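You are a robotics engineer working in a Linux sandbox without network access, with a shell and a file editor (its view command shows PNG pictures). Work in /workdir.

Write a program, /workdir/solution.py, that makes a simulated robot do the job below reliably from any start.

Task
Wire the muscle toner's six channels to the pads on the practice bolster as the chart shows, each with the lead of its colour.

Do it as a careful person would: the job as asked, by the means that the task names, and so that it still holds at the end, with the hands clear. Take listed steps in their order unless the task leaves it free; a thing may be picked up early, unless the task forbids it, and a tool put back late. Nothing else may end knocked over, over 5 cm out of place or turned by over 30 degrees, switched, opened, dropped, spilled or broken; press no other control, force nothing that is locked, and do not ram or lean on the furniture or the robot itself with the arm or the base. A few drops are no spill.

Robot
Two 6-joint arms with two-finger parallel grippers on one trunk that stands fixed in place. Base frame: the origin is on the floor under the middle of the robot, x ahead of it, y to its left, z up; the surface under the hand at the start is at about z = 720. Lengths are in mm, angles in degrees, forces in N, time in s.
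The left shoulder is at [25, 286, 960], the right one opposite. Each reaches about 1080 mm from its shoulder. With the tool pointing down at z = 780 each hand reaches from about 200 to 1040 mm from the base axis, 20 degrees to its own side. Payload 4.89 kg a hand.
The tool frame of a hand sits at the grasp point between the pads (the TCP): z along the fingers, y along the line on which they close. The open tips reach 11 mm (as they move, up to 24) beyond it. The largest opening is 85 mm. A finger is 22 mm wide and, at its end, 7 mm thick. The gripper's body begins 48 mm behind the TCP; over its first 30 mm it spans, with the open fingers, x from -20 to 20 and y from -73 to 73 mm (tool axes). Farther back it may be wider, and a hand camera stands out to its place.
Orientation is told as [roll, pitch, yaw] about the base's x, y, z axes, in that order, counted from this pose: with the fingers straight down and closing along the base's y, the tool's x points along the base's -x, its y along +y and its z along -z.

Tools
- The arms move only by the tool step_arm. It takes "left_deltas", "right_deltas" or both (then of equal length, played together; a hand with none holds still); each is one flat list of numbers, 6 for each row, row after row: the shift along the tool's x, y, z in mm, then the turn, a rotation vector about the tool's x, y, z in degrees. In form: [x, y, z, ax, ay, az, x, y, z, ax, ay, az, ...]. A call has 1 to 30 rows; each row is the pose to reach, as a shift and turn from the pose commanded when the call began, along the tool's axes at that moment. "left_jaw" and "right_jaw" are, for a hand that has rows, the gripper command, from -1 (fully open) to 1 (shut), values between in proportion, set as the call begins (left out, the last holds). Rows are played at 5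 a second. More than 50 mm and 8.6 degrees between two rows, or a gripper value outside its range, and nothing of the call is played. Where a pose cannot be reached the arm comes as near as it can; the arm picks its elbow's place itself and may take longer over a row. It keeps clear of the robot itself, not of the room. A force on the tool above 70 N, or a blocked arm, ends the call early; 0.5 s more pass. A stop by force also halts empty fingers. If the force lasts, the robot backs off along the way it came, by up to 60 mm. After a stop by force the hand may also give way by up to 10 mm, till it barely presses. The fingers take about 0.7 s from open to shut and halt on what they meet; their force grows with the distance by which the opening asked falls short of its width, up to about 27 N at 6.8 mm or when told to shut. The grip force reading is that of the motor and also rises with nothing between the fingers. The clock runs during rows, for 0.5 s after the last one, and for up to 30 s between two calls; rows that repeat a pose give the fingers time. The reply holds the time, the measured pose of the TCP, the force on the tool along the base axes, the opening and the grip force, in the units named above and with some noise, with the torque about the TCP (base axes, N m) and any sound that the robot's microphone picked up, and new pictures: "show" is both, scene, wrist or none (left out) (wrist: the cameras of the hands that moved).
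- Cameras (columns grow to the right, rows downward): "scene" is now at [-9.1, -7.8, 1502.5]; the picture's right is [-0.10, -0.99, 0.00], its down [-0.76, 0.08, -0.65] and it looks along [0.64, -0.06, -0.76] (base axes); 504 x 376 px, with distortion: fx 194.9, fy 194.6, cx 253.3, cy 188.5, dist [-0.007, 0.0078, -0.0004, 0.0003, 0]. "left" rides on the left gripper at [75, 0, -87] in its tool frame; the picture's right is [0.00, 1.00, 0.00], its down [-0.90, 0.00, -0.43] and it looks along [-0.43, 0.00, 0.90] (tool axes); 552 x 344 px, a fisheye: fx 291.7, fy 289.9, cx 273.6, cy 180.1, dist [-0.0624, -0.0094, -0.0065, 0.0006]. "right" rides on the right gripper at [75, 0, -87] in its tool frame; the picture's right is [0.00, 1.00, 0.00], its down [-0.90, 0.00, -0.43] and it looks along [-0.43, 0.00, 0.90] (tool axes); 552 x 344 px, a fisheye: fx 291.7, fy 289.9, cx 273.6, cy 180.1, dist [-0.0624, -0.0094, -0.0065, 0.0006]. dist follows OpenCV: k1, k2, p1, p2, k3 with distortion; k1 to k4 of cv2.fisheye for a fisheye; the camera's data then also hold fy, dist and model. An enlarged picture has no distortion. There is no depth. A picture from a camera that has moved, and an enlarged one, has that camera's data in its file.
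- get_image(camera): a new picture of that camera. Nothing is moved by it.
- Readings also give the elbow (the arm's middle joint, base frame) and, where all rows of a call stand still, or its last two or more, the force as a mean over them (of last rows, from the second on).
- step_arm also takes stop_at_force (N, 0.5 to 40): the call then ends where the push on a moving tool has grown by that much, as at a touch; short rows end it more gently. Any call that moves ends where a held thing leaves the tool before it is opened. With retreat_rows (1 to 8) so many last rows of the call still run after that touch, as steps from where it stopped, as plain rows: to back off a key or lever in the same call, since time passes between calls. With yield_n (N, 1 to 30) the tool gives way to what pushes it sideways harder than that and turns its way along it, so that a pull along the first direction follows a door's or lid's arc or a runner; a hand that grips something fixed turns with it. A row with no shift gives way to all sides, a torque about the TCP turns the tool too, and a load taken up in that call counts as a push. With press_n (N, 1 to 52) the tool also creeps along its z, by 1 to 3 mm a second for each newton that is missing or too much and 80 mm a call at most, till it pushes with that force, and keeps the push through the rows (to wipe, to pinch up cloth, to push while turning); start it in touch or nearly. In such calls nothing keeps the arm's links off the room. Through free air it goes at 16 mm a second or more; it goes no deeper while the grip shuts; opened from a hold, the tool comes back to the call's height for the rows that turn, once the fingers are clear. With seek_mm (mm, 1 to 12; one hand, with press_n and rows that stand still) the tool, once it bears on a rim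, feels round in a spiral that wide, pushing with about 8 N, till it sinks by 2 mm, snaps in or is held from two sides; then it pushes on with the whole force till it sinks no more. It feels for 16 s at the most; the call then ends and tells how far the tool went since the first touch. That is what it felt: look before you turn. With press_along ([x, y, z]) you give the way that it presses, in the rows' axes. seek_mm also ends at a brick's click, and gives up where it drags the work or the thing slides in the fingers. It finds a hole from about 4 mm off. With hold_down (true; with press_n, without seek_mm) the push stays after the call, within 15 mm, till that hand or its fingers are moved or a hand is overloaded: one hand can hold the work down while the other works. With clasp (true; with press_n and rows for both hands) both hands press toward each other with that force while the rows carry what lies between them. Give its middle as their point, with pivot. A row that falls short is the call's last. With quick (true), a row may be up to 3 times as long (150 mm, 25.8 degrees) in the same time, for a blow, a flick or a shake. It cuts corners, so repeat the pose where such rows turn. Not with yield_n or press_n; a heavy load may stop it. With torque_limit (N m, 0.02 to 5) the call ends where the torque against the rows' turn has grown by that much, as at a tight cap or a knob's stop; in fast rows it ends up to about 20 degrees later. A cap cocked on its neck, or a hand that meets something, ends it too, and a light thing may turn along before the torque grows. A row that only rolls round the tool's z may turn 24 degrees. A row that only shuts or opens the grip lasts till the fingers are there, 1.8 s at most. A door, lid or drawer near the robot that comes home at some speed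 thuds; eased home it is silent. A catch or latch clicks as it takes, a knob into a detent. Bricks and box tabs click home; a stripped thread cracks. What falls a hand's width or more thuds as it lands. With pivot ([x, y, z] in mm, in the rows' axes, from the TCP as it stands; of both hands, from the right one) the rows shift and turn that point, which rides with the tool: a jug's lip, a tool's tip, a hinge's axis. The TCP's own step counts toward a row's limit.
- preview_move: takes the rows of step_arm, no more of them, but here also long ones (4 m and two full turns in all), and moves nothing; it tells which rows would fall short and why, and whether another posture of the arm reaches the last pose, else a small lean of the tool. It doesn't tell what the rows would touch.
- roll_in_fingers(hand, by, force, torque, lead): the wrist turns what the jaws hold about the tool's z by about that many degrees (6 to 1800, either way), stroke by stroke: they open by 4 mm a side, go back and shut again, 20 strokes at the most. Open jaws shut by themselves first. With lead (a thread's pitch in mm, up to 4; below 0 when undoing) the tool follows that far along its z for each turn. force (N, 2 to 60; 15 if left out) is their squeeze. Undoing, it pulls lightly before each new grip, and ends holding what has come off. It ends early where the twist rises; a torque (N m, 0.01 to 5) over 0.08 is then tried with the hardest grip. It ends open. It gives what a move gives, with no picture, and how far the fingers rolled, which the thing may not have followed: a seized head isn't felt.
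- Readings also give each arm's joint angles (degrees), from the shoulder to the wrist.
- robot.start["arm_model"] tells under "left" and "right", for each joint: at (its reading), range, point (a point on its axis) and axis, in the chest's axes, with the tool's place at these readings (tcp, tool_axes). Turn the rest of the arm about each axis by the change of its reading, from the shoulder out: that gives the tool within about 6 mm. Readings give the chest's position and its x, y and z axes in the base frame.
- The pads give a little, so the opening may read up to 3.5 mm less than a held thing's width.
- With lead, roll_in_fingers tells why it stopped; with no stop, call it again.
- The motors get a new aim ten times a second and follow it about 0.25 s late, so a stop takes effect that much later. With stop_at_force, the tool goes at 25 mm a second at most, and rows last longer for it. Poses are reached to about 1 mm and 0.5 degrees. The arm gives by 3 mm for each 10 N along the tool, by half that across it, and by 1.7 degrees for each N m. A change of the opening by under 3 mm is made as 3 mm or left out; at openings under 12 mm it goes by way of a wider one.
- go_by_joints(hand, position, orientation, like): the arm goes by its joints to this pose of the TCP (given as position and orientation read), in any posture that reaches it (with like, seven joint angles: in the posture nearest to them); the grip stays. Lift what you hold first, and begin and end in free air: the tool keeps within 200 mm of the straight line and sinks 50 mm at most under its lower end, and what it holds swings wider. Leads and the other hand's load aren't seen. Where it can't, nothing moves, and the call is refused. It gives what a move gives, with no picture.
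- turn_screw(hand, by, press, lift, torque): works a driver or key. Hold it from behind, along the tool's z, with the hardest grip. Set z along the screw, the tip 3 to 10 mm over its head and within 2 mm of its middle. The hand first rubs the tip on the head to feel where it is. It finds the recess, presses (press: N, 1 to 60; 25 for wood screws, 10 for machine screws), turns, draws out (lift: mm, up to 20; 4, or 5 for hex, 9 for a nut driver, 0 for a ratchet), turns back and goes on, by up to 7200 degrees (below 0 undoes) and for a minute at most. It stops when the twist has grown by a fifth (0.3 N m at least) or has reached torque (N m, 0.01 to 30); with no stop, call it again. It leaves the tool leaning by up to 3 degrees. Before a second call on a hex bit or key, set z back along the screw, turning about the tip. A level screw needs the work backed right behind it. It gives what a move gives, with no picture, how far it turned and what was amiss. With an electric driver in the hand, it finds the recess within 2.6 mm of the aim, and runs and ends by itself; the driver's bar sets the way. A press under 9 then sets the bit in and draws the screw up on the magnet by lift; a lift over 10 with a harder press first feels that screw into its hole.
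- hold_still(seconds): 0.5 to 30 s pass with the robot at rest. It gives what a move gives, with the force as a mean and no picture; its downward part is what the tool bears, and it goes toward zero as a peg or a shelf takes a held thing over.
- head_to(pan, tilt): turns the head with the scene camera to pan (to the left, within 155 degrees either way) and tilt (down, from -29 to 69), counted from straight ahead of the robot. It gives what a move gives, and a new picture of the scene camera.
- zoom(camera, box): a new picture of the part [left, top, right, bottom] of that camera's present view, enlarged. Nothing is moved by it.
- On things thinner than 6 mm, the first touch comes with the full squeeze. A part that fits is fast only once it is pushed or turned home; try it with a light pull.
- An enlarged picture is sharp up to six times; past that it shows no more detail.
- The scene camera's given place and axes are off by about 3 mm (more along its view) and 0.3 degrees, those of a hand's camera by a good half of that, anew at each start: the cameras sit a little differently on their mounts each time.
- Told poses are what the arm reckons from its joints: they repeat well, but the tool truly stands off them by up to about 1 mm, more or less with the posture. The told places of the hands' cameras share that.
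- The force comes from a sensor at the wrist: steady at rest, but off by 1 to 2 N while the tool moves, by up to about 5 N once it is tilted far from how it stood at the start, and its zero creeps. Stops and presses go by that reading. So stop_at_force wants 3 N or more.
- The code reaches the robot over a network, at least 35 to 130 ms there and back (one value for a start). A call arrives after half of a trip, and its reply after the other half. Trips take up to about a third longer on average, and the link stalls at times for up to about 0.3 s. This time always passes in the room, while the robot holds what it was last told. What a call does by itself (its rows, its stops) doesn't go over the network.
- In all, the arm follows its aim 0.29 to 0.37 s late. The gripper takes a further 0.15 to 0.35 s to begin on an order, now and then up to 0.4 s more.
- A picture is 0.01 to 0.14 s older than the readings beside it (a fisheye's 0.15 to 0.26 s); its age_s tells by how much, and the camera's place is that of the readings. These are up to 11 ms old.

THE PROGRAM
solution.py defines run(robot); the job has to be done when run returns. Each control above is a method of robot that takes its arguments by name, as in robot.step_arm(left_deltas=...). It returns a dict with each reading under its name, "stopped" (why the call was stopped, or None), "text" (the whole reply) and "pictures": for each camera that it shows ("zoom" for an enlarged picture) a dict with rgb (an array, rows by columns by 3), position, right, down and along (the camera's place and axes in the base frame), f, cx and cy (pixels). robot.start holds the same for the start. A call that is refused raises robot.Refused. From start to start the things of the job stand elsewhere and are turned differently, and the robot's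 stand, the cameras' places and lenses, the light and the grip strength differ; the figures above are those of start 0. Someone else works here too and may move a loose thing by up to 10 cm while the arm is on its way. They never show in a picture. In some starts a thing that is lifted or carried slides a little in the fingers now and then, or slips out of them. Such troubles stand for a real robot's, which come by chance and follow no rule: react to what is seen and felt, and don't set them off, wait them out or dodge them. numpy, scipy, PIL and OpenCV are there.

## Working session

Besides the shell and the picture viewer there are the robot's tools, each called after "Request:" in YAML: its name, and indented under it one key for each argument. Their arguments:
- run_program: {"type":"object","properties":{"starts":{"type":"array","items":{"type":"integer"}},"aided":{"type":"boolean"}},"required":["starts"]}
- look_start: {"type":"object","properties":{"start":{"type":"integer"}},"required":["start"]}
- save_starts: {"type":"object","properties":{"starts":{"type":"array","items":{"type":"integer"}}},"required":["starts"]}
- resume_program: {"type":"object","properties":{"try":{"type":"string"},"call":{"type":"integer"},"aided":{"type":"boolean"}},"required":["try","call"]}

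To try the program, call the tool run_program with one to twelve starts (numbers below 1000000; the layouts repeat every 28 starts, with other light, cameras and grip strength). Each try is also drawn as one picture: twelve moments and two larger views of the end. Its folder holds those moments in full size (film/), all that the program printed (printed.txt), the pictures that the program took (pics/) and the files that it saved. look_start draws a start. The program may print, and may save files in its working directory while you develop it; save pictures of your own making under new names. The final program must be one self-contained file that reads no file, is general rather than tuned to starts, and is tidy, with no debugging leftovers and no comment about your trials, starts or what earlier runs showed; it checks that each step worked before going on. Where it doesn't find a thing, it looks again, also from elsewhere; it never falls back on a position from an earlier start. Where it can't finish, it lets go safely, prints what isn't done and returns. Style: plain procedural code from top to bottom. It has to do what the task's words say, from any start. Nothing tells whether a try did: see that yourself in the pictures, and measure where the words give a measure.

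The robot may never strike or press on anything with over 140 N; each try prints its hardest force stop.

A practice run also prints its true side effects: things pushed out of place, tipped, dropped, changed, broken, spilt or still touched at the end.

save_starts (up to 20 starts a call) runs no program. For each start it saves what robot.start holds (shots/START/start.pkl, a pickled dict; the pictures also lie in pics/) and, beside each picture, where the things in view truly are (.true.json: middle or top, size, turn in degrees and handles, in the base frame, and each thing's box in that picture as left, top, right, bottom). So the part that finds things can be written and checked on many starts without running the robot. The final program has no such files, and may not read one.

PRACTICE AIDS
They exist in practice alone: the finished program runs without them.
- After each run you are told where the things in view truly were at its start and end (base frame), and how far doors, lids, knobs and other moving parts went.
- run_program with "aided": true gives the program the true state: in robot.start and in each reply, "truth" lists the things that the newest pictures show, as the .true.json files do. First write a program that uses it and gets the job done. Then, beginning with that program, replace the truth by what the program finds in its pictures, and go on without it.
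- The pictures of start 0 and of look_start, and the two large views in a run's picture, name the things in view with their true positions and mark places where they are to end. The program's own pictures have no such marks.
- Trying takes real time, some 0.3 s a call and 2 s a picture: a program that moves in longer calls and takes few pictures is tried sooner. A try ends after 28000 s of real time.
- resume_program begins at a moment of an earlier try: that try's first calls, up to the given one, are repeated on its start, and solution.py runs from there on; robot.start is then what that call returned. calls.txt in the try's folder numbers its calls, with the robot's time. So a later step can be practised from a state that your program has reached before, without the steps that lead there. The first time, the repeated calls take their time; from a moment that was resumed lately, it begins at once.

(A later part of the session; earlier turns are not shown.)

```bash
cd /workdir; cat dev/src/g_plug*; cat dev/src/h_run*; cat dev/lg.sh dev/tv.py dev/lib.py dev/exp.sh dev/exp_base.py dev/sub.py
```

```text
# ---------------------------------------------------------------- holding the devices

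def pressing(point, turn):
    """The stance in which the right hand, leant far over, has the lower edge of its fingertips on a point."""
    toward = heading_of(point - job.arms["right"].point[0]) + turn
    axes = tool_axes(toward + 180, 60 * unit(toward - 90))
    return point - axes @ (-11, 0, FINGERTIP), axes


def holding_down(device, along, nearer=0.0):
    """Where the right hand holds a device, as near to a hole as the left hand allows; None if it is out of reach."""
    if device is job.bolster:
        spots = [((35, min(along + 138, 115), 69), 35)]
    else:
        spots = [((65, u + nearer, 93), turn) for u in np.linspace(min(along + 150, 126), 126, 8) for turn in (20, 8)]
    for spot, turn in spots:
        position, axes = pressing(to_base(device.pose, spot), turn)
        if reaches("right", position, axes, 15):
            return position, axes
    return None


def toner_out_of_reach():
    """By how much the toner has to come along its row before the right hand can hold it."""
    return next((nearer for nearer in range(0, 100, 2) if holding_down(job.toner, 126, nearer)), 100)


def draw_toner(by):
    """Hook the left fingers over the toner's far end and draw it toward the right hand."""
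    heading = job.toner.pose[2]
    hooks = [(to_base(job.toner.pose, (inward, -160, 76)), tool_axes(heading, lean * unit(heading - 75)))
             for inward in (50, 35, 20) for lean in (35, 45, 55)]
    hooks = [(tip - FINGERTIP * axes[:, 2], axes) for tip, axes in hooks]
    position, axes = next((hook for hook in hooks if reaches("left", hook[0] + 20 * UP, hook[1], 15)), hooks[-1])
    travel({"left": (position + 30 * UP - 90 * axes[:, 2], axes)}, jaws={"left": 0}, rest=0)
    travel({"left": (position + 35 * UP, axes)}, step=25)
    if move({"left": (position, axes)}, step=10, stop_at_force=6):
        if not shift("left", 35 * unit(heading - 90), rows=7, rest=0, stop_at_force=6):
            shift("left", (by + 5) * unit(heading - 90), rows=8, stop_at_force=40)
        shift("left", 15 * unit(heading + 90), rows=2, rest=0)
    shift("left", 30 * UP - 90 * axes[:, 2], rows=4, rest=0)


def hold_down(stance):
    """Press the right fingers on a device's top, so that it does not slide."""
    position, axes = stance
    travel({"right": (position + 50 * UP - 110 * axes[:, 2], axes)}, jaws={"right": 10}, rest=0)
    travel({"right": (position + 15 * UP, axes)}, step=25)
    if shift("right", -28 * UP, rows=6, rest=0, stop_at_force=5):
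        raise Trouble("the fingers did not meet the device's top")
    note("touch", stance_of("right")[0] - position)  #D
    shift("right", np.zeros(3), rest=9, press_n=HOLDING_FORCE, press_along=(-UP @ axes).tolist(), hold_down=True)


def lift_off():
    shift("right", 45 * UP, rows=3, rest=0)
    shift("right", 35 * UP - 110 * stance_of("right")[1][:, 2], rows=4, rest=0)


# ---------------------------------------------------------------- plugging in

def refit(device):
    """Find a device exactly from the left hand, which hovers before it."""
    pic = picture("left")
    hidden = cv2.dilate(sum(colour_masks(pic).values()), None, iterations=2)
    cv2.fillPoly(hidden, [FINGERS_IN_VIEW], 1)
    image = np.where(hidden > 0, np.nan, brightness(pic))
    pose, score = fit_device(pic, image, device, device.pose, (17, 17, 5), 4)
    elsewhere = fit_device(pic, image, device, device.pose, (110, 110, 12), 5)[1]
    note("refit", device.name, pose, "by", pose - device.pose, "score", score, elsewhere)  #D
    if score < max(0.2, elsewhere - 0.03):
        raise Trouble(f"the {device.name} is not where it was")
    device.pose = pose


def before(device, back, up=0.0):
    """The stance in which the left hand holds its plug that far before and above its seat."""
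    grip = job.held["left"]
    _, axes = holding("left", seat(device, grip.colour, -5, 50), device.pose[2], device.pose[2] + 90)
    return seat(device, grip.colour, back, up) - axes @ grip.offset, axes


def slot_view(device):
    """An enlarged picture of the held plug's front and what lies before it, seen between the fingers."""
    middle = plug_place("left") + 21 * unit(device.pose[2])
    return enlarged("left", picture("left"), box_round(middle, 26))


def measure_grip(pic):
    """Correct the record of where the plug sits in the fingers by the front edge of its barrel."""
    grip, axes = job.held["left"], stance_of("left")[1]
    points = grid(plug_place("left") + axes @ (-10, 0, -RADIUS), axes[:, 1], -axes[:, 0], 24, 40, 0.1)
    mask = sample(pic, colour_masks(pic)[grip.colour], points)
    rows = np.flatnonzero((mask > 0.5).sum(1) > 30)
    if len(rows) < 30:
        raise Trouble(f"the {grip.colour} plug is not seen in the fingers")
    front = rows.max() / 10 - 10 + 0.3
    columns = np.flatnonzero(mask[max(0, rows.max() - 110):max(1, rows.max() - 60)].mean(0) > 0.5)
    aside = (columns.min() + columns.max()) / 20 - 12 if len(columns) else 0.0
    grip.offset = grip.offset + (BARREL - front, aside, 0)
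    note("grip", "front", front - BARREL, "aside", aside, "wide", len(columns) / 10, "offset", grip.offset)  #D


def find_hole(pic, device, hole):
    """Where the dark hole lies that is expected at a point of a device's front."""
    points = grid(hole, unit(device.pose[2] - 90), UP, 22, 22, 0.2)
    face = cv2.GaussianBlur(sample(pic, brightness(pic), points), (0, 0), 3)
    spokes = [(int(round(18 * np.sin(t))), int(round(18 * np.cos(t)))) for t in np.radians(np.arange(0, 360, 45))]
    core = cv2.GaussianBlur(face, (0, 0), 4)
    contrast = np.sort([np.roll(face, spoke, (0, 1)) for spoke in spokes], 0)[1] - core
    contrast = contrast[18:-18, 18:-18]
    row, column = np.unravel_index(contrast.argmax(), contrast.shape)
    note("hole", (column + 18) * 0.2 - 11, (row + 18) * 0.2 - 11, "contrast", contrast.max())  #D
    if contrast.max() < 0.15:
        return hole
    return on_plane(pic, project(pic, points[row + 18, column + 18]), hole, UP)


def steer(place):
    """Shift the held plug to a place, to within a millimetre, unless it touches something on the way."""
    for _ in range(3):
        error = place - plug_place("left")
        if length(error) < 0.7 or not shift("left", error, rows=int(length(error) / 5) + 1, stop_at_force=8):
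            return


def start_plug(device):
    """Bring the pin before its hole and feel it in until it meets the catch; returns the hole's place."""
    colour, inward = job.held["left"].colour, unit(device.pose[2])
    carry("left", before(device, 24, 25), step=25, rest=0)
    carry("left", before(device, 22), step=5, rest=2, stop_at_force=10)
    pic = slot_view(device)
    measure_grip(pic)
    hole = find_hole(pic, device, to_base(device.pose, hole_of(device, colour)))
    job.snapped = False
    for width, up in ((3, 0), (4, 3), (4, -3)):
        steer(hole - (TIP + 5) * inward + up * UP)
        shift("left", np.zeros(3), press_n=10, seek_mm=width, press_along=(inward @ stance_of("left")[1]).tolist())
        check_grip("left")
        tip = plug_place("left") + TIP * inward - hole
        note("START", colour, device.name, "depth", tip @ inward, "u", tip @ unit(device.pose[2] - 90), "z", tip[2], "snap", job.snapped, extra()[:120])  #D
        if job.snapped or (tip @ inward > 2.5 and "sank" in (job.now["stopped"] or "")):
            return hole
        shift("left", -8 * inward)
    raise Trouble(f"the {colour} plug does not go into the {device.name}")


def push_home(device, hole):
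    """Push a started plug on until it snaps in; False if the device or the grip gives way first."""
    inward = unit(device.pose[2])
    pushes = []  #D
    while not job.snapped and -force_on("left") @ inward < PUSHING_FORCE and (hole - stance_of("left")[0]) @ inward > 11:
        shift("left", 2.5 * inward)
        pushes.append("%.0f/%.1f" % (-force_on("left") @ inward, (hole - stance_of("left")[0]) @ inward))  #D
    note("HOME", device.name, hole_of(device, job.held["left"].colour)[1], job.snapped, *pushes)  #D
    for _ in range(4):
        push = -force_on("left") @ inward
        if push > 7:
            shift("left", -push / 5 * inward)
    return job.snapped


def plug_in(device):
    """Plug the lead that the left hand holds into a device, while the right hand holds the device down."""
    colour = job.held["left"].colour
    carry("left", before(device, 35, 80), rest=2)
    refit(device)
    stance = holding_down(device, hole_of(device, colour)[1])
    if stance:
        hold_down(stance)
    if not push_home(device, start_plug(device)):
        raise Trouble(f"the {colour} plug did not snap into the {device.name}")
    job.seated.add((colour, device.name))
    let_go("left")
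    if stance:
        lift_off()


# ---------------------------------------------------------------- the job

def pieces(plug):
    """Into how many pieces the cords that lie across a lead cut its picture."""
    points = grid(plug.place - 150 * unit(plug.heading) - 4 * UP, unit(plug.heading), unit(plug.heading + 90), 440, 260, 1.0)
    lead = cv2.dilate((sample(job.view, job.masks[plug.colour], points) > 0.4).astype(np.uint8), np.ones((2, 2)))
    return (cv2.connectedComponentsWithStats(lead)[2][1:, 4] > 60).sum()


def next_plug():
    """The plug to take next: the free end of a lead that is half wired, else one that lies clear and on top."""
    def cost(plug):
        return (30 * clutter(job.view, job.masks, plug) + min(pieces(plug), 5) + 3 * (not can_take("left", plug))
                + to_device(job.mat, plug.place)[0] / 100 - 4 * plug.score
                + 4 * job.failures[plug.colour] - 20 * len(seated_in(plug.colour)))

    plugs = [plug for plug in job.plugs if any(can_take(hand, plug) for hand in HANDS)]
    for p in job.plugs:  #D
        note("  plug", p.colour, to_device(job.bolster, p.place)[:2].round(), p.heading, "score", p.score, "clutter", clutter(job.view, job.masks, p), "pieces", pieces(p), "take", [can_take(h, p) for h in HANDS], "cost", cost(p))  #D
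    return min(plugs, key=cost, default=None)


def connect(plug):
    """Plug in one end of a lead, the toner's first. A plug that is hard to take is only moved to a better place."""
    hand = "left" if can_take("left", plug) else "right"
    if not pick(hand, plug) or hand == "right":
        put_down(hand, clear_spot(plug.place + 100 * unit(plug.heading), plug.colour))
    elif (plug.colour, "toner") in job.seated:
        carry("left", holding("left", plug_place("left") + 100 * UP + 20 * unit(job.toner.pose[2] + 90), plug.heading), rest=0)
        carry("left", before(job.bolster, 70, 90), rest=0)
        plug_in(job.bolster)
    else:
        lay_out(plug.colour)
        plug_in(job.toner)


def back_out():
    """After a step has failed, lay down what is held and take the hands off the devices."""
    if job.held["left"] and room_round(plug_place("left")) < 50:
        position, axes = stance_of("left")
        move({"left": (position + 40 * axes[:, 0], axes)}, step=10, rest=0)
    if not job.held["right"] and stance_of("right")[1][2, 2] > -0.7:
        lift_off()
    for hand in HANDS:
        if job.held[hand]:
            try:
                put_down(hand, clear_spot(plug_place(hand), job.held[hand].colour))
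            except Trouble:
                let_go(hand)


def begin(robot):
    job.robot, job.now = robot, robot.start
    job.arms = {hand: arm_model(hand) for hand in HANDS}
    job.toner, job.bolster, job.chart, job.mat = toner_model(), bolster_model(), chart_model(), mat_model()
    job.held, job.failures = dict.fromkeys(HANDS), dict.fromkeys(LEADS, 0)
    job.wiring, job.seated, job.snapped = None, set(), False


def run(robot):
    begin(robot)
    park(*HANDS)
    survey()
    drawn = 0
    for _ in range(2 * NLEADS + 10):
        look_over_table()
        plug = next_plug()
        if plug is None or len(job.seated) >= 2 * NLEADS:
            break
        try:
            if not job.seated and drawn < 40 and toner_out_of_reach():
                by = min(toner_out_of_reach() + 6, 42 - drawn)
                note("DRAW", by)  #D
                drawn += by
                draw_toner(by)
            else:
                connect(plug)
        except Trouble as trouble:
            note("TROUBLE", plug.colour, str(trouble))  #D
            print(trouble)
            picture("scene")  #D
            job.failures[plug.colour] += 1
            back_out()
        park(*HANDS)
    print(len(job.seated), "seated")
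#!/bin/bash
# key lines of a try's log
for r in "$@"; do echo "== $r"; grep -v '  move\|  shift\|   push\|  plug \| fit \|locate\|likeness\| mat \|clutter\| close \| touch \| grip \| hole ' /workdir/runs/$r/log.txt | cut -c1-150; done
exec(open('/workdir/dev/lib.py').read())
setup(1); ims=[]; lab=[]
cols=int(sys.argv[1]); step=float(sys.argv[2])
for a in sys.argv[3:]:
    r,*sel=a.split(':')
    fs=sorted(glob.glob(f'/workdir/runs/{r}/view_*.pkl'))
    if sel: fs=[fs[int(i)] for i in sel[0].split(',')]
    for f in fs:
        p=loadview(f); im=topview(p,None,(300,80),(1150,780),step)
        for g in job.plugs:
            q=to_device(job.mat,g.place); cv2.circle(im,(int((q[1]-80+575)/step),int((300+390-q[0])/step)),int(30/step),(0,0,0),1)
        ims.append(im); lab.append(r+' '+f[-7:-4])
mont(ims,'/workdir/v/a.png',cols,1,lab)
import glob,pickle,re,sys
src=''.join(open(f).read() for f in sorted(glob.glob('/workdir/dev/src/[a-z]_*.py'))).replace('open("log.txt", "w")','sys.stdout')
exec(src)
class R: pass
def setup(s):
    r=R(); r.start=pickle.load(open(f'/workdir/shots/{s}/start.pkl','rb'))
    begin(r)
    D=pickle.load(open('/workdir/dev/devs.pkl','rb'))
    if s in D: job.toner.pose,job.bolster.pose,job.chart.pose=[np.array(p) for p in D[s][:3]]
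ST=[1,2,3,4,5,6,7,8,9,12,16,17]
def loadpic(f):
    import json
    p=json.load(open(f.replace('.png','.json'))); p=p.get('camera',p) if isinstance(p.get('camera'),dict) else p
    p={k:(np.array(v) if isinstance(v,list) else v) for k,v in p.items()}
    p['rgb']=cv2.imread(f)[:,:,::-1].copy(); return p
def loadview(f):
    pic,poses,job.wiring,job.seated,plugs=pickle.load(open(f,'rb'))
    pic['rgb']=cv2.imdecode(pic['rgb'],1)[:,:,::-1].copy()
    for d,p in zip((job.toner,job.bolster,job.chart,job.mat),poses): d.pose=p
    job.view=pic; job.plugs=[SimpleNamespace(**p) for p in plugs]; return pic
def topview(pic,img=None,mid=(280,80),size=(1150,800),step=1.5):
    h=job.mat.pose[2]; G=grid(to_base(job.mat.pose,(*mid,2)),unit(h-90),-unit(h),*size,step)
    return sample(pic,pic['rgb'] if img is None else img,G)[:,:,::-1].copy()
def maskimg(M):
    o=np.zeros(M['red'].shape+(3,),np.uint8)
    for c in LEADS: o[M[c]>0]=LEADS[c]
    return o
sys.path.insert(0,'/workdir/dev')
from mont import mont
#!/bin/bash
# exp.sh FILE TRY CALL
cd /workdir; python - "$@" <<'P'
import sys,glob,pickle
f,t,c=sys.argv[1],sys.argv[2],int(sys.argv[3])
exec(open('dev/lib.py').read())
st=None
with open(f'runs/{t}/state.pkl','rb') as h:
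    while True:
        try: n,s=pickle.load(h)
        except EOFError: break
        if n<=c+1: st=s
s=int(t.split('start')[1]); 
try: setup(s)
except Exception: setup(0)
st['arms']=job.arms
out=''.join(open(x).read() for x in sorted(glob.glob('dev/src/[a-z]_*.py')))+'\nSTATE=%r\nCALLNO=%d\n'%(pickle.dumps(st),c)+open('dev/exp_base.py').read()+open(f).read()
open('solution.py','w').write(out)
P


def resume(robot, folder, callno):
    import pickle
    begin_ = dict(robot.start)
    job.robot, job.now = robot, robot.start
    job.toner, job.bolster, job.chart, job.mat = toner_model(), bolster_model(), chart_model(), mat_model()
    state = pickle.loads(STATE)
    for k, v in state.items():
        if k in ("toner", "bolster", "chart", "mat"):
            getattr(job, k).pose = v
        else:
            setattr(job, k, v)
    job.failures = dict.fromkeys(LEADS, 0)
    CALLS[0] = callno
    call("hold_still", seconds=0.5)
def sub(p,a,b):
    p='/workdir/dev/src/'+p; s=open(p).read(); assert s.count(a)==1,(p,s.count(a),a); open(p,'w').write(s.replace(a,b))
def redef(p,name,new):
    import re
    p='/workdir/dev/src/'+p; s=open(p).read(); m=re.search(r'^def %s\(.*?(?=^def |^# ----|\Z)'%name,s,re.S|re.M); assert m,name
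    open(p,'w').write(s[:m.start()]+(new.strip('\n')+'\n\n\n' if new.strip() else '')+s[m.end():])
```

```bash
cd /workdir; dev/lg.sh 023_start8; python dev/tv.py 5 3.1 023_start8
```

```text
== 023_start8
41#21 PICK left yellow along -5.0 raised 0.2 width 12.4 offset [-5.0, -0.0, 19.7]
42#22 lay yellow spot [-80.0, 348.2, 0.0]
73#31 refit toner [937.6, 308.4, -44.0] by [-5.5, 4.2, 0.2] score 0.41 0.41
96#41 START yellow toner depth 7.98 u 0.08 z 0.14 snap 0.0 the left tool went since the first touch: [4.0, -4.1, 0.6] | stopped in row 2 (left hand): 
100#44 HOME toner -21.5 1.0 10/21.6 10/19.2 12/17.2
136#65 PICK left yellow along -5.0 raised 0.0 width 12.4 offset [-5.3, 0.0, 19.0]
142#70 refit bolster [699.9, 90.4, -45.6] by [-4.2, 3.2, 0.2] score 0.45 0.45
170#80 START yellow bolster depth 11.69 u -0.59 z -0.76 snap 1.0 the left tool went since the first touch: [3.5, -4.6, 0.1] | heard: snap | stopped in
170#80 HOME bolster 69.0 1.0
204#100 PICK left green along -5.0 raised 0.1 width 12.4 offset [-5.0, -0.0, 19.1]
206#101 lay green spot [-80.2, 370.1, 0.0]
236#110 refit toner [937.5, 308.6, -44.0] by [-6.0, 4.2, 0.2] score 0.4 0.4
269#120 START green toner depth 7.67 u 0.35 z 0.32 snap 0.0 the left tool went since the first touch: [2.9, -4.1, 0.3] | stopped in row 2 (left hand):
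274#124 HOME toner 21.5 1.0 10/21.8 14/21.6 20/20.6 17/17.4
310#146 PICK left green along 1.0 raised 0.1 width 12.0 offset [0.5, -0.0, 18.8]
316#151 refit bolster [701.1, 92.0, -45.7] by [-3.2, 5.0, 0.0] score 0.43 0.43
341#163 START green bolster depth -2.73 u -1.13 z 0.31 snap 0.0 the left tool went since the first touch: [2.0, -1.3, 0.1] | stopped in row 2 (left ha
354#167 START green bolster depth -4.46 u -0.86 z 0.78 snap 0.0 the left tool went since the first touch: [2.0, -1.7, -0.4] | stopped in row 2 (left h
360#170 START green bolster depth -5.98 u -1.02 z 1.3 snap 0.0 the left tool went since the first touch: [3.8, -4.1, 0.7] | stopped in row 2 (left han
361#171 TROUBLE green the green plug does not go into the bolster
395#191 TROUBLE green the green plug is not where it was
413#203 TROUBLE green the green plug is not where it was
429#215 TROUBLE green the green plug is not where it was
446#227 TROUBLE green the green plug is not where it was
474#245 PICK left red along -5.0 raised 0.2 width 12.0 offset [-5.2, -0.0, 18.8]
475#246 lay red spot [-79.5, 262.5, 0.0]
506#255 refit toner [937.7, 309.7, -43.7] by [-5.8, 5.5, 0.5] score 0.43 0.43
538#265 START red toner depth 7.92 u -1.55 z -1.43 snap 0.0 the left tool went since the first touch: [4.4, -3.1, -2.2] | stopped in row 2 (left hand)
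547#273 HOME toner -107.5 0.0 8/22.0 17/21.8 22/21.4 27/20.5 28/18.7 24/15.3 25/13.5 29/7.2
548#274 TROUBLE red the red plug did not snap into the toner
592#300 PICK left purple along -5.0 raised 0.3 width 12.4 offset [-5.4, -0.0, 18.8]
593#301 lay purple spot [-79.1, 370.7, 0.0]
619#309 refit toner [941.4, 307.4, -45.5] by [-6.2, 4.0, 0.1] score 0.39 0.39
649#319 START purple toner depth 7.92 u -0.79 z 0.81 snap 0.0 the left tool went since the first touch: [4.5, -3.9, 0.5] | stopped in row 2 (left hand
653#322 HOME toner 64.5 1.0 9/20.2 13/19.4 16/16.9
687#343 PICK left purple along 1.0 raised 0.3 width 12.4 offset [0.8, -0.0, 19.1]
694#348 refit bolster [698.8, 90.3, -45.7] by [-6.0, 3.0, 0.1] score 0.47 0.47
715#358 START purple bolster depth 9.01 u -0.47 z -0.13 snap 0.0 the left tool went since the first touch: [4.0, -4.1, 0.2] | stopped in row 2 (left h
718#361 HOME bolster 115.0 1.0 13/13.7 18/13.5 14/9.7
753#382 PICK left orange along -5.0 raised 0.2 width 12.4 offset [-4.5, 0.0, 18.8]
754#383 lay orange spot [-78.8, 370.8, 0.0]
781#391 refit toner [940.2, 306.7, -45.8] by [-7.8, 3.0, -0.1] score 0.41 0.41
813#403 START orange toner depth 9.71 u -0.74 z 0.73 snap 0.0 the left tool went since the first touch: [3.3, -2.6, 0.3] | stopped in row 2 (left hand
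817#406 HOME toner 107.5 1.0 11/18.3 16/18.2 22/16.4
851#428 PICK left orange along -5.0 raised 0.1 width 12.4 offset [-4.7, 0.0, 19.0]
858#433 refit bolster [700.8, 91.2, -45.4] by [-4.0, 3.8, 0.3] score 0.48 0.48
886#443 START orange bolster depth 7.56 u -1.4 z 0.13 snap 0.0 the left tool went since the first touch: [4.2, -3.6, 0.7] | stopped in row 2 (left han
891#447 HOME bolster 23.0 1.0 11/20.3 15/19.9 22/18.9 16/15.1
922#466 PICK left red along -8.0 raised 9.0 width 0.0 offset [-8.4, -0.0, 29.9]
925#467 TROUBLE red the red plug did not come between the fingers
946#483 PICK left blue along -11.0 raised 12.0 width 0.0 offset [-10.9, 0.0, 30.9]
948#484 TROUBLE blue the blue plug did not come between the fingers
969#500 PICK left red along -5.0 raised 7.2 width 0.0 offset [-5.1, -0.0, 27.7]
971#501 TROUBLE red the red plug did not come between the fingers
997#519 PICK left red along -11.0 raised 3.9 width 12.0 offset [-11.5, -0.0, 23.5]
1032#542 PICK left red along -5.0 raised 0.1 width 12.4 offset [-4.8, -0.0, 19.0]
1033#543 lay red spot [-79.4, 258.9, 0.0]
1060#551 refit toner [942.0, 309.1, -45.3] by [-5.8, 5.5, 0.3] score 0.43 0.44
1082#561 START red toner depth 8.57 u -0.84 z 0.39 snap 0.0 the left tool went since the first touch: [3.8, -3.6, 0.6] | stopped in row 2 (left hand):
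1086#564 HOME toner -107.5 1.0 8/20.2 11/17.9 8/15.8
1119#585 PICK left red along -5.0 raised 0.2 width 12.0 offset [-4.9, -0.0, 18.7]
1126#590 refit bolster [717.2, 86.8, -47.3] by [12.8, -0.8, -1.4] score 0.16 0.26
1126#590 TROUBLE red the bolster is not where it was
1158#610 PICK left red along -5.0 raised 0.1 width 12.4 offset [-4.7, -0.0, 19.5]
1164#615 refit bolster [696.4, 84.4, -48.9] by [10.0, -7.5, -2.4] score 0.12 0.16
1164#615 TROUBLE red the bolster is not where it was
1209#648 PICK left green along -2.0 raised 6.6 width 2.7 offset [-0.6, -0.0, 29.8]
1211#649 TROUBLE green the green plug did not come between the fingers
1233#665 PICK left blue along -8.0 raised 12.0 width 0.0 offset [-8.7, -0.0, 32.6]
1235#666 TROUBLE blue the blue plug did not come between the fingers
```

View /workdir/v/a.png

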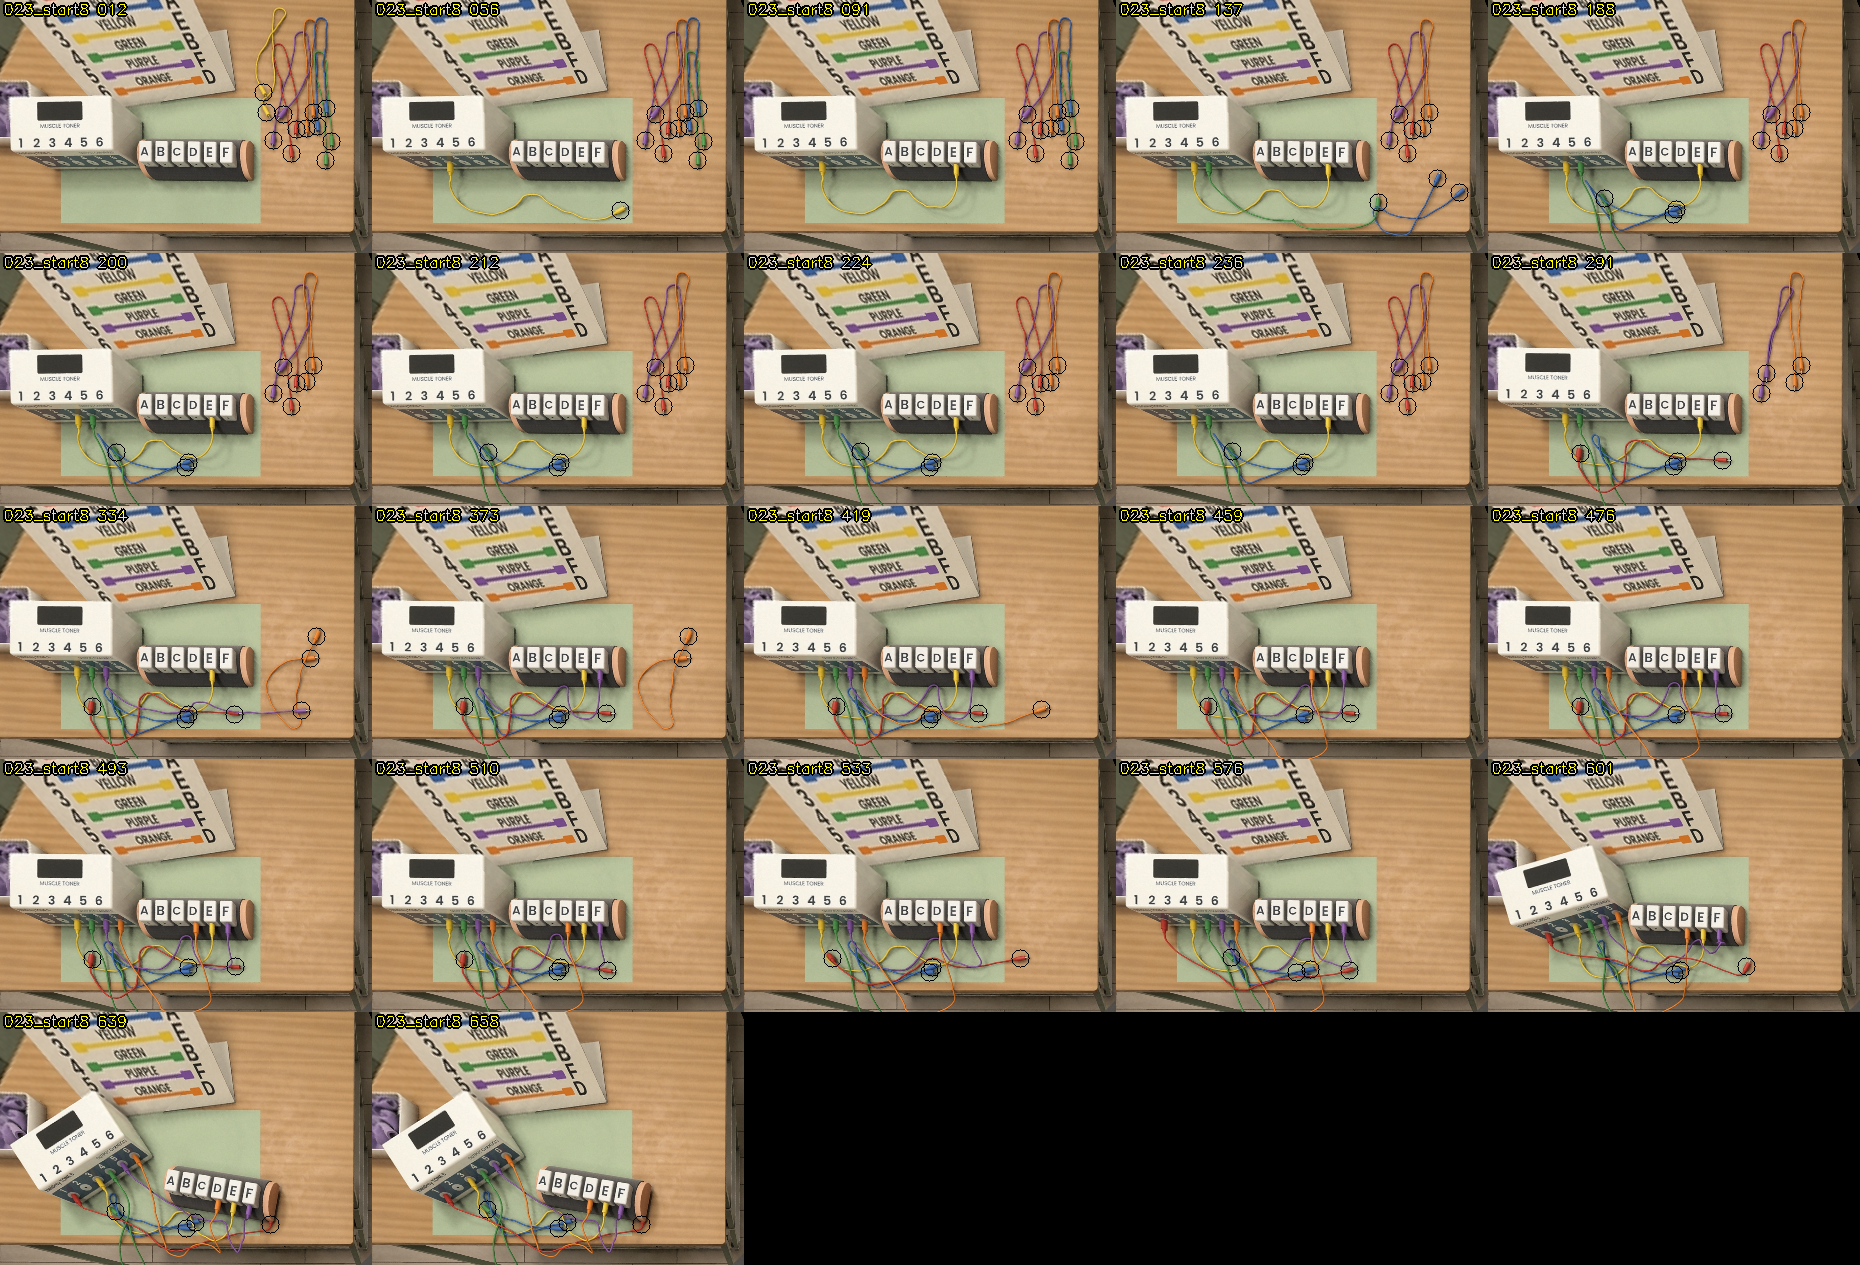

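```bash
cd /workdir; awk -F'#' '{split($2,a," "); if (a[1]>=566 && a[1]<=625) print}' runs/023_start8/log.txt | grep -v '  plug \|clutter' | cut -c1-190
```

```text
1090#566   shift left [0.0, 0.0, 0.0] at [1003.0, 392.6, 775.1] F [-2.4, 3.0, -0.6] w 23.5 
1091#567   shift left [-14.2, -16.1, 82.2] at [990.4, 375.5, 857.6] F [-0.6, 1.3, -1.6] w 23.9 
1092#568   shift right [0.0, 0.0, 45.0] at [932.1, 207.5, 842.0] F [0.4, -2.6, -1.0] w 10.1 
1094#569   shift right [-68.7, -66.5, 89.3] at [863.4, 140.6, 932.2] F [1.0, -1.7, -0.7] w 10.1 
1099#570   move left [430.0, 440.0, 980.0] off [-0.1, 0.2, -0.8] [0.0, -0.0, -45.0] F [-0.1, 1.1, -0.6] w 23.9 j7 -69.5 
1099#570   move right [400.0, -560.0, 980.0] off [-1.5, 1.7, 0.5] [-0.0, 0.0, -160.0] F [-1.2, -0.5, -0.6] w 10.1 j7 116.2 
1099#576 fit toner [947.9, 303.8, -45.7] by [5.9, -5.3, -0.4] score 0.49
1099#576 fit bolster [704.5, 87.5, -45.9] by [-0.3, 0.0, -0.2] score 0.62
1099#576 fit chart [943.3, -2.2, -36.4] by [0.3, 0.0, -0.2] score 0.5
1108#577   move left [547.0, 87.0, 859.0] off [-1.1, -0.8, 3.6] [-0.0, -0.0, -116.0] F [-0.3, 1.3, -1.8] w 23.9 j7 -94.7 
1110#578   move left [547.0, 87.0, 809.0] off [0.5, 0.2, 0.0] [0.0, -0.0, -116.0] F [-0.1, 0.9, -1.3] w 23.9 j7 -94.8 
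1110#579 close red [545.2, 102.5, -104.0, 6.4]
1112#580   move left [546.0, 107.0, 764.0] off [-0.6, -0.0, 0.3] [0.0, 0.0, -104.0] F [-0.6, 1.0, -1.7] w 23.9 j7 -84.6 
1113#581   move left [546.0, 107.0, 750.0] off [0.3, -0.3, 0.2] [0.0, 0.0, -104.0] F [-0.4, 1.1, -1.1] w 23.9 j7 -84.6 
1115#582   shift left [0.0, 0.0, 0.0] at [546.7, 107.0, 749.7] F [-0.1, 1.3, -1.1] w 16.0 
1116#583   shift left [-0.0, -0.0, -12.0] at [546.7, 107.0, 744.2] F [0.0, 0.8, -0.8] w 16.0 stopped in row 4 (left hand): the force on the tool changed by as much as was asked; the commande
1117#584   shift left [0.0, 0.0, 1.5] at [546.6, 107.1, 744.9] F [0.1, 0.9, -1.2] w 16.0 
1119#585   shift left [0.0, 0.0, 0.0] at [546.6, 107.1, 744.9] F [0.0, 0.9, -1.3] w 12.0 
1119#585 PICK left red along -5.0 raised 0.2 width 12.0 offset [-4.9, -0.0, 18.7]
1120#586   move left [547.0, 107.0, 775.0] off [-0.2, 0.1, 1.0] [0.0, 0.0, -104.0] F [-0.9, 1.9, -1.8] w 12.0 j7 -84.7 
1122#587   move left [562.0, 121.0, 876.0] off [1.2, 0.2, -2.4] [-0.0, -0.0, -116.0] F [1.3, -0.9, -8.2] w 12.0 j7 -98.3 
1124#588   move left [659.0, 167.0, 884.0] off [-7.6, -1.1, -3.9] [-1.0, 1.0, -47.0] F [-17.5, -1.2, -12.2] w 12.0 j7 -35.4 
1126#589   move left [684.0, 142.0, 874.0] off [-1.2, -1.5, 1.8] [-0.0, -0.0, -46.0] F [-22.1, -5.7, -11.0] w 12.4 j7 -33.3 
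1126#590 refit bolster [717.2, 86.8, -47.3] by [12.8, -0.8, -1.4] score 0.16 0.26
1126#590 TROUBLE red the bolster is not where it was
1129#592   move left [478.0, -13.0, 784.0] off [18.2, 5.8, 0.1] [2.0, -1.0, -46.0] F [16.2, 16.1, 1.4] w 12.8 j7 -12.9 
1133#593   shift left [0.0, 0.0, 0.0] at [499.2, -4.3, 784.2] F [0.0, 1.4, -1.3] w 24.4 
1134#594   shift left [-5.7, -2.0, 84.8] at [488.0, -12.2, 867.5] F [-0.4, 1.0, -1.7] w 24.4 
1137#595   move left [430.0, 440.0, 980.0] off [-1.0, -0.1, -1.5] [-0.0, -0.0, -45.0] F [-0.6, 0.6, -1.5] w 24.4 j7 -69.4 
1137#601 fit toner [929.8, 296.9, -34.3] by [-18.1, -6.9, 11.4] score 0.17
1137#601 fit bolster [686.4, 91.9, -46.5] by [-18.1, 4.4, -0.6] score 0.62
1137#601 fit chart [943.0, -2.2, -36.3] by [-0.3, 0.0, 0.2] score 0.5
1147#602   move left [509.0, 22.0, 859.0] off [-0.3, 0.7, -1.2] [-0.0, 0.0, -72.0] F [-0.2, 1.3, -1.3] w 24.4 j7 -43.4 
1148#603   move left [509.0, 22.0, 809.0] off [0.3, 0.2, -0.5] [0.0, -0.0, -72.0] F [-0.2, 1.6, -1.3] w 23.9 j7 -43.5 
1148#604 close red [500.2, 40.3, -76.0, 6.2]
1150#605   move left [499.0, 45.0, 764.0] off [-0.2, 0.3, 0.1] [-0.0, 0.0, -76.0] F [-0.2, 1.0, -1.2] w 24.4 j7 -48.6 
1152#606   move left [499.0, 45.0, 750.0] off [-0.1, -0.2, 0.3] [0.0, -0.0, -76.0] F [-0.2, 1.1, -1.2] w 24.4 j7 -49.2 
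1154#607   shift left [0.0, 0.0, 0.0] at [498.8, 44.8, 749.8] F [-0.1, 1.1, -1.3] w 16.4 
1155#608   shift left [-0.0, -0.0, -12.0] at [498.6, 44.6, 744.1] F [-0.2, 1.0, -0.3] w 16.0 stopped in row 4 (left hand): the force on the tool changed by as much as was asked; the commande
1156#609   shift left [0.0, 0.0, 1.5] at [499.3, 45.1, 745.6] F [-0.2, 0.8, -1.4] w 16.4 
1158#610   shift left [0.0, 0.0, 0.0] at [499.1, 45.0, 745.6] F [-0.1, 0.6, -1.7] w 12.4 
1158#610 PICK left red along -5.0 raised 0.1 width 12.4 offset [-4.7, -0.0, 19.5]
1160#611   move left [499.0, 45.0, 776.0] off [0.2, -0.3, -0.2] [0.0, -0.0, -76.0] F [-0.5, 1.3, -1.9] w 12.0 j7 -49.2 
1161#612   move left [510.0, 61.0, 875.0] off [0.5, -0.2, -0.4] [-0.0, 0.0, -72.0] F [1.4, 1.2, -4.2] w 12.0 j7 -46.9 
1163#613   move left [642.0, 172.0, 885.0] off [-6.4, 0.6, -6.2] [-1.0, 1.0, -47.0] F [-16.3, -0.4, -13.0] w 12.4 j7 -35.8 
1164#614   move left [666.0, 147.0, 875.0] off [-0.5, -0.9, 1.3] [-0.0, 0.0, -46.0] F [-20.1, -2.2, -11.2] w 12.4 j7 -33.8 
1164#615 refit bolster [696.4, 84.4, -48.9] by [10.0, -7.5, -2.4] score 0.12 0.16
1164#615 TROUBLE red the bolster is not where it was
1168#617   move left [462.0, -29.0, 875.0] off [10.7, 3.3, -3.4] [2.0, -1.0, -46.0] F [7.6, 5.2, -10.6] w 12.4 j7 -11.2 
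1170#618   move left [462.0, -29.0, 762.0] off [-3.2, -3.2, 3.2] [-0.0, -0.0, -47.0] F [1.3, 2.2, -1.5] w 12.4 j7 -11.1 
1171#619   shift left [-0.0, -0.0, -20.0] at [460.0, -31.1, 745.6] F [1.8, 2.8, -1.0] w 12.4 stopped in row 4 (left hand): the force on the tool changed by as much as was asked; the commande
1173#620   shift left [0.0, 0.0, 0.0] at [458.8, -32.1, 745.7] F [-0.4, 1.0, -1.4] w 23.9 
1175#621   shift left [-0.2, 0.6, 85.0] at [460.2, -30.7, 829.5] F [5.2, 3.9, -6.9] w 25.2 
1176#622   shift left [0.0, 0.7, 100.0] at [461.1, -27.7, 924.2] F [11.2, 6.8, -17.6] w 26.0 
1179#623   move left [430.0, 440.0, 980.0] off [-3.2, -3.9, 6.2] [0.0, -0.0, -45.0] F [-0.4, 0.8, -1.7] w 23.9 j7 -69.1 
```

```bash
cd /workdir; awk -F'#' '{if ($1>=700 && $1<=850) print}' runs/023_start1/log.txt | grep -v '  plug \|clutter' | cut -c1-190; python dev/tv.py 5 3.1 023_start1
```

```text
701#361   move left [935.0, 447.0, 865.0] off [-1.6, -0.1, -0.2] [0.0, -0.0, 49.0] F [0.5, -0.4, 0.4] w 12.0 j7 38.0 
705#362   move left [958.0, 429.0, 855.0] off [0.4, 0.6, -0.3] [10.0, 0.0, -41.0] F [0.5, 0.2, -0.2] w 12.5 j7 -48.6 
705#363 refit toner [920.9, 306.3, -41.0] by [-9.5, -8.5, 0.2] score 0.36 0.35
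710#364   move right [855.0, 145.0, 940.0] off [-1.9, 0.5, -0.3] [-0.0, 60.0, -136.0] F [0.0, 2.6, -1.5] w 9.9 j7 169.0 
712#365   move right [923.0, 212.0, 850.0] off [1.6, -0.0, -0.2] [0.0, 60.0, -135.0] F [0.2, 2.9, -1.7] w 9.9 j7 170.1 
714#366   shift right [-0.0, -0.0, -28.0] at [925.2, 211.9, 834.9] F [0.2, 2.9, -0.9] w 9.9 stopped in row 6 (right hand): the force on the tool changed by as much as was asked; the commande
714#366 touch [1.9, -0.0, 0.4]
717#367   shift right [0.0, 0.0, 0.0] at [924.4, 210.9, 834.2] F [-14.5, -5.7, 49.7] w 10.4 
718#368   move left [956.0, 413.0, 800.0] off [0.1, 0.3, 0.1] [10.0, 0.0, -41.0] F [0.3, 0.3, 0.3] w 12.0 j7 -47.6 
722#369   move left [958.0, 412.0, 775.0] off [1.1, 0.6, -1.9] [10.0, 0.0, -41.0] F [0.4, 0.1, 0.3] w 12.0 j7 -47.9 
722#371 grip front 0.5 aside -1.85 wide 8.1 offset [-5.9, -1.8, 19.2]
722#371 hole -2.0 0.6 contrast 0.75
723#372   shift left [5.4, -1.0, 2.2] at [964.5, 410.9, 774.6] F [0.8, 0.2, -0.3] w 12.0 
724#373   shift left [-0.0, 0.8, 0.6] at [964.2, 411.7, 775.9] F [0.7, 0.1, -0.5] w 12.0 
726#374   shift left [0.3, 0.0, -0.7] at [964.9, 412.4, 774.9] F [0.6, 0.0, 0.0] w 12.0 
730#375   shift left [0.0, 0.0, 0.0] at [974.0, 403.7, 775.8] F [1.3, 2.3, -0.3] w 12.0 the left tool went since the first touch: [4.1, -3.9, 1.3] | stopped in row 2 (left hand): it sank and
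730#375 START red toner depth 6.52 u -0.01 z 0.29 snap 0.0 the left tool went since the first touch: [4.1, -3.9, 1.3] | stopped in row 2 (left hand): it sank and bears again, or i
731#376   shift left [1.9, -1.6, 0.0] at [974.1, 403.7, 775.9] F [-6.4, 4.6, 1.0] w 12.0 
732#377   shift left [1.9, -1.6, 0.0] at [974.8, 403.3, 776.2] F [-11.8, 7.9, 2.7] w 12.0 
734#378   shift left [1.9, -1.6, 0.0] at [975.4, 402.8, 776.2] F [-18.0, 11.0, 2.5] w 12.0 
735#379   shift left [1.9, -1.6, 0.0] at [978.7, 400.7, 775.0] F [-15.2, 9.4, 0.2] w 12.0 
736#380   shift left [1.9, -1.6, 0.0] at [980.7, 400.0, 774.5] F [-21.6, 12.6, 0.7] w 12.0 heard: snap
736#380 HOME toner -107.5 1.0 8/24.4 14/23.6 21/22.8 18/18.9 25/17.0
737#381   shift left [-3.7, 3.2, -0.0] at [980.2, 400.3, 774.9] F [-3.3, 7.2, 0.8] w 12.0 
738#382   shift left [-1.1, 0.9, -0.0] at [979.8, 400.2, 775.0] F [5.5, 2.8, -3.3] w 12.0 
740#383   shift left [0.0, 0.0, 0.0] at [979.6, 400.1, 775.7] F [-1.0, 2.0, 0.1] w 23.7 
742#384   shift left [-5.7, -12.6, 83.9] at [973.8, 386.9, 859.5] F [0.7, -0.4, -0.3] w 23.9 
744#385   shift right [0.0, 0.0, 45.0] at [926.6, 214.2, 842.9] F [-0.3, 2.7, -2.0] w 9.9 
745#386   shift right [-68.6, -66.3, 89.8] at [858.2, 147.2, 932.5] F [0.0, 3.2, -2.2] w 9.9 
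751#387   move left [430.0, 440.0, 980.0] off [-1.1, 0.1, 1.7] [0.0, 0.0, -45.0] F [0.8, 0.0, 0.0] w 23.9 j7 -69.3 
751#387   move right [400.0, -560.0, 980.0] off [0.4, 0.6, 3.2] [0.0, -0.0, -160.0] F [0.5, 0.6, 0.2] w 9.9 j7 116.5 
751#393 fit toner [932.1, 314.8, -41.8] by [11.2, 8.4, -0.8] score 0.48
751#393 fit bolster [700.4, 93.8, -45.4] by [0.0, 0.0, -0.3] score 0.61
751#393 fit chart [897.9, -49.4, -34.5] by [0.0, 0.0, 0.0] score 0.47
760#394   move left [512.0, 78.0, 859.0] off [0.7, 0.0, 1.9] [0.0, -0.0, -132.0] F [0.5, 0.2, 0.2] w 23.9 j7 -108.8 
762#395   move left [512.0, 78.0, 809.0] off [0.4, -0.3, 0.9] [0.0, 0.0, -132.0] F [0.7, 0.3, 0.2] w 23.9 j7 -108.4 
762#396 close red [510.9, 86.5, -128.0, 8.9]
763#397   move left [514.0, 90.0, 764.0] off [-0.0, -0.2, -0.9] [-0.0, 0.0, -128.0] F [0.8, 0.1, -0.1] w 23.9 j7 -105.7 
765#398   move left [514.0, 90.0, 750.0] off [-0.0, 0.5, -0.3] [0.0, -0.0, -128.0] F [0.9, -0.2, 0.1] w 23.9 j7 -105.9 
766#399   shift left [0.0, 0.0, 0.0] at [513.8, 91.1, 750.2] F [0.8, 0.0, 0.0] w 16.1 
768#400   shift left [-0.0, -0.0, -12.0] at [513.6, 91.1, 744.2] F [0.9, -0.3, 0.6] w 16.1 stopped in row 4 (left hand): the force on the tool changed by as much as was asked; the commanded 
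769#401   shift left [0.0, 0.0, 1.5] at [513.6, 90.9, 745.0] F [0.4, -0.7, 0.2] w 16.1 
771#402   shift left [0.0, 0.0, 0.0] at [513.6, 90.9, 745.1] F [0.6, -0.8, 0.3] w 12.0 
771#402 PICK left red along -5.0 raised 0.2 width 12.0 offset [-5.1, 0.0, 18.9]
772#403   move left [514.0, 91.0, 775.0] off [0.0, 0.0, 0.2] [0.0, -0.0, -128.0] F [0.7, -0.3, -0.5] w 12.0 j7 -105.9 
774#404   move left [527.0, 105.0, 875.0] off [0.5, -0.5, 0.2] [-0.0, -0.0, -132.0] F [0.8, -0.1, -0.2] w 12.0 j7 -111.9 
777#405   move left [654.0, 173.0, 884.0] off [-0.5, -0.3, -0.3] [-0.0, -0.0, -45.0] F [0.5, -0.1, -0.2] w 12.0 j7 -34.9 
779#406   move left [679.0, 148.0, 874.0] off [0.4, 0.5, -0.8] [0.0, 0.0, -45.0] F [0.5, 0.0, 0.0] w 12.0 j7 -33.1 
779#407 refit bolster [692.9, 90.0, -45.2] by [-7.5, -3.8, 0.2] score 0.46 0.46
783#408   move right [598.0, -120.0, 916.0] off [-0.8, -0.8, -0.3] [-0.0, 60.0, -110.0] F [-1.0, 2.9, -1.4] w 9.9 j7 119.9 
785#409   move right [631.0, -30.0, 826.0] off [0.5, 0.8, 0.1] [0.0, 60.0, -110.0] F [-0.2, 2.7, -1.1] w 9.9 j7 134.9 
787#410   shift right [-0.0, -0.0, -28.0] at [631.2, -29.6, 809.0] F [-0.5, 2.6, -1.0] w 9.9 stopped in row 6 (right hand): the force on the tool changed by as much as was asked; the command
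787#410 touch [0.3, 0.7, -1.5]
790#411   shift right [0.0, 0.0, 0.0] at [630.9, -32.5, 806.2] F [-3.7, -1.2, 48.9] w 9.9 
791#412   move left [679.0, 137.0, 819.0] off [0.1, -0.4, -0.1] [0.0, -0.0, -45.0] F [0.6, -0.4, 0.0] w 12.0 j7 -32.1 
793#413   move left [680.0, 135.0, 794.0] off [-0.6, 0.6, 0.4] [-0.0, 0.0, -45.0] F [0.8, -0.4, -0.3] w 12.0 j7 -31.8 
793#415 grip front 1.0 aside -0.7 wide 12.1 offset [-6.1, -0.7, 18.9]
793#415 hole -1.2 -0.8 contrast 0.43
795#416   shift left [4.3, -1.5, -0.4] at [684.1, 134.9, 794.0] F [0.9, -0.1, 0.1] w 12.0 
804#417   shift left [0.0, 0.0, 0.0] at [691.4, 128.0, 796.9] F [-1.3, 0.5, 0.4] w 12.0 the left tool went since the first touch: [3.6, -2.7, 2.8] | stopped in row 2 (left hand): it sank and
804#417 START red bolster depth 4.45 u -0.7 z 2.34 snap 0.0 the left tool went since the first touch: [3.6, -2.7, 2.8] | stopped in row 2 (left hand): it sank and bears again, or i
805#418   shift left [1.8, -1.8, 0.0] at [691.4, 128.0, 797.0] F [-5.0, 6.0, 1.8] w 12.0 
806#419   shift left [1.8, -1.8, 0.0] at [691.5, 127.9, 797.1] F [-12.4, 12.0, 3.5] w 12.0 
807#420   shift left [1.8, -1.8, 0.0] at [691.8, 127.9, 797.1] F [-17.8, 15.4, 5.3] w 12.0 
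808#421   shift left [1.8, -1.8, 0.0] at [691.8, 127.5, 796.9] F [-20.9, 20.6, 5.9] w 12.0 
810#422   shift left [1.8, -1.8, 0.0] at [693.5, 126.1, 796.9] F [-23.3, 21.5, 4.9] w 12.0 
811#423   shift left [1.8, -1.8, 0.0] at [695.1, 124.5, 796.4] F [-22.5, 23.1, 4.1] w 12.0 
812#424   shift left [1.8, -1.8, 0.0] at [697.6, 121.9, 795.9] F [-20.3, 20.7, 2.9] w 12.0 
813#425   shift left [1.8, -1.8, 0.0] at [700.7, 119.0, 795.8] F [-16.7, 16.1, 0.7] w 12.0 
814#426   shift left [1.8, -1.8, 0.0] at [702.6, 116.8, 795.7] F [-13.9, 16.5, 0.6] w 12.0 
815#427   shift left [1.8, -1.8, 0.0] at [702.9, 116.5, 795.7] F [-19.1, 20.9, 2.2] w 12.0 
815#427 HOME bolster -23.0 0.0 8/27.2 17/27.0 23/26.8 29/26.5 32/24.3 32/22.1 29/18.5 23/14.2 22/11.3 28/10.9
816#428   shift left [-4.0, 4.0, -0.0] at [702.8, 116.6, 795.6] F [-6.4, 9.5, -1.7] w 12.0 
818#429   shift left [-1.6, 1.6, -0.0] at [702.7, 116.7, 795.6] F [-2.5, 3.8, -3.4] w 12.0 
818#429 TROUBLE red the red plug did not snap into the bolster
819#431   move left [675.0, 145.0, 797.0] off [1.3, -0.8, 1.6] [-0.0, 2.0, -45.0] F [0.9, -0.8, -0.4] w 12.0 j7 -32.4 
820#432   shift right [0.0, 0.0, 45.0] at [631.9, -28.2, 830.6] F [-0.2, 2.6, -1.6] w 9.9 
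822#433   shift right [-32.5, -89.5, 90.2] at [599.4, -118.1, 921.3] F [-0.5, 3.4, -1.7] w 9.9 
825#434   move left [467.0, -19.0, 874.0] off [0.5, 1.2, 1.2] [0.0, 0.0, -46.0] F [2.9, 2.5, -0.7] w 12.7 j7 -11.5 
826#435   move left [467.0, -19.0, 761.0] off [-1.2, -1.5, 0.4] [-0.0, -0.0, -45.0] F [3.0, 2.3, 0.4] w 12.5 j7 -10.6 
828#436   shift left [-0.0, -0.0, -20.0] at [466.7, -20.6, 748.1] F [2.8, 1.5, -0.4] w 12.5 stopped in row 4 (left hand): the force on the tool changed by as much as was asked; the commanded
830#437   shift left [0.0, 0.0, 0.0] at [466.3, -20.3, 747.6] F [1.0, -0.6, 0.1] w 23.7 
831#438   shift left [0.2, 0.6, 85.0] at [466.3, -19.3, 832.7] F [0.7, 0.1, -0.2] w 23.7 
833#439   shift left [0.1, 0.9, 100.0] at [466.7, -18.7, 932.8] F [0.6, -0.1, -0.4] w 23.7 
836#440   move left [430.0, 440.0, 980.0] off [0.9, 0.1, -0.7] [-0.0, 0.0, -45.0] F [1.0, -0.5, 0.0] w 23.7 j7 -69.2 
836#440   move right [400.0, -560.0, 980.0] off [-0.7, 0.0, 0.2] [-0.0, 0.0, -160.0] F [-0.3, 0.3, -0.1] w 9.9 j7 115.8 
836#446 fit toner [888.4, 348.2, -36.8] by [-43.8, 33.4, 5.1] score 0.11
836#446 fit bolster [698.6, 90.3, -45.6] by [5.6, 0.3, -0.5] score 0.61
836#446 fit chart [897.9, -49.4, -34.5] by [0.0, 0.0, 0.0] score 0.47
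840#449 locate toner [884.5, 307.8, -15.7] [883.6, 307.5, -15.9] 0.57
840#450 locate bolster [699.6, 91.2, -45.5] [698.3, 90.3, -45.5] 0.62
840#450 mat [692.5, 293.1, -45.0] 0.24 {'red': (np.int64(0), np.int64(2)), 'blue': (np.int64(1), np.int64(0)), 'yellow': (np.int64(2), np.int64(4)), 'green': (np.int64(3), np.int64(1)), 'pur
```

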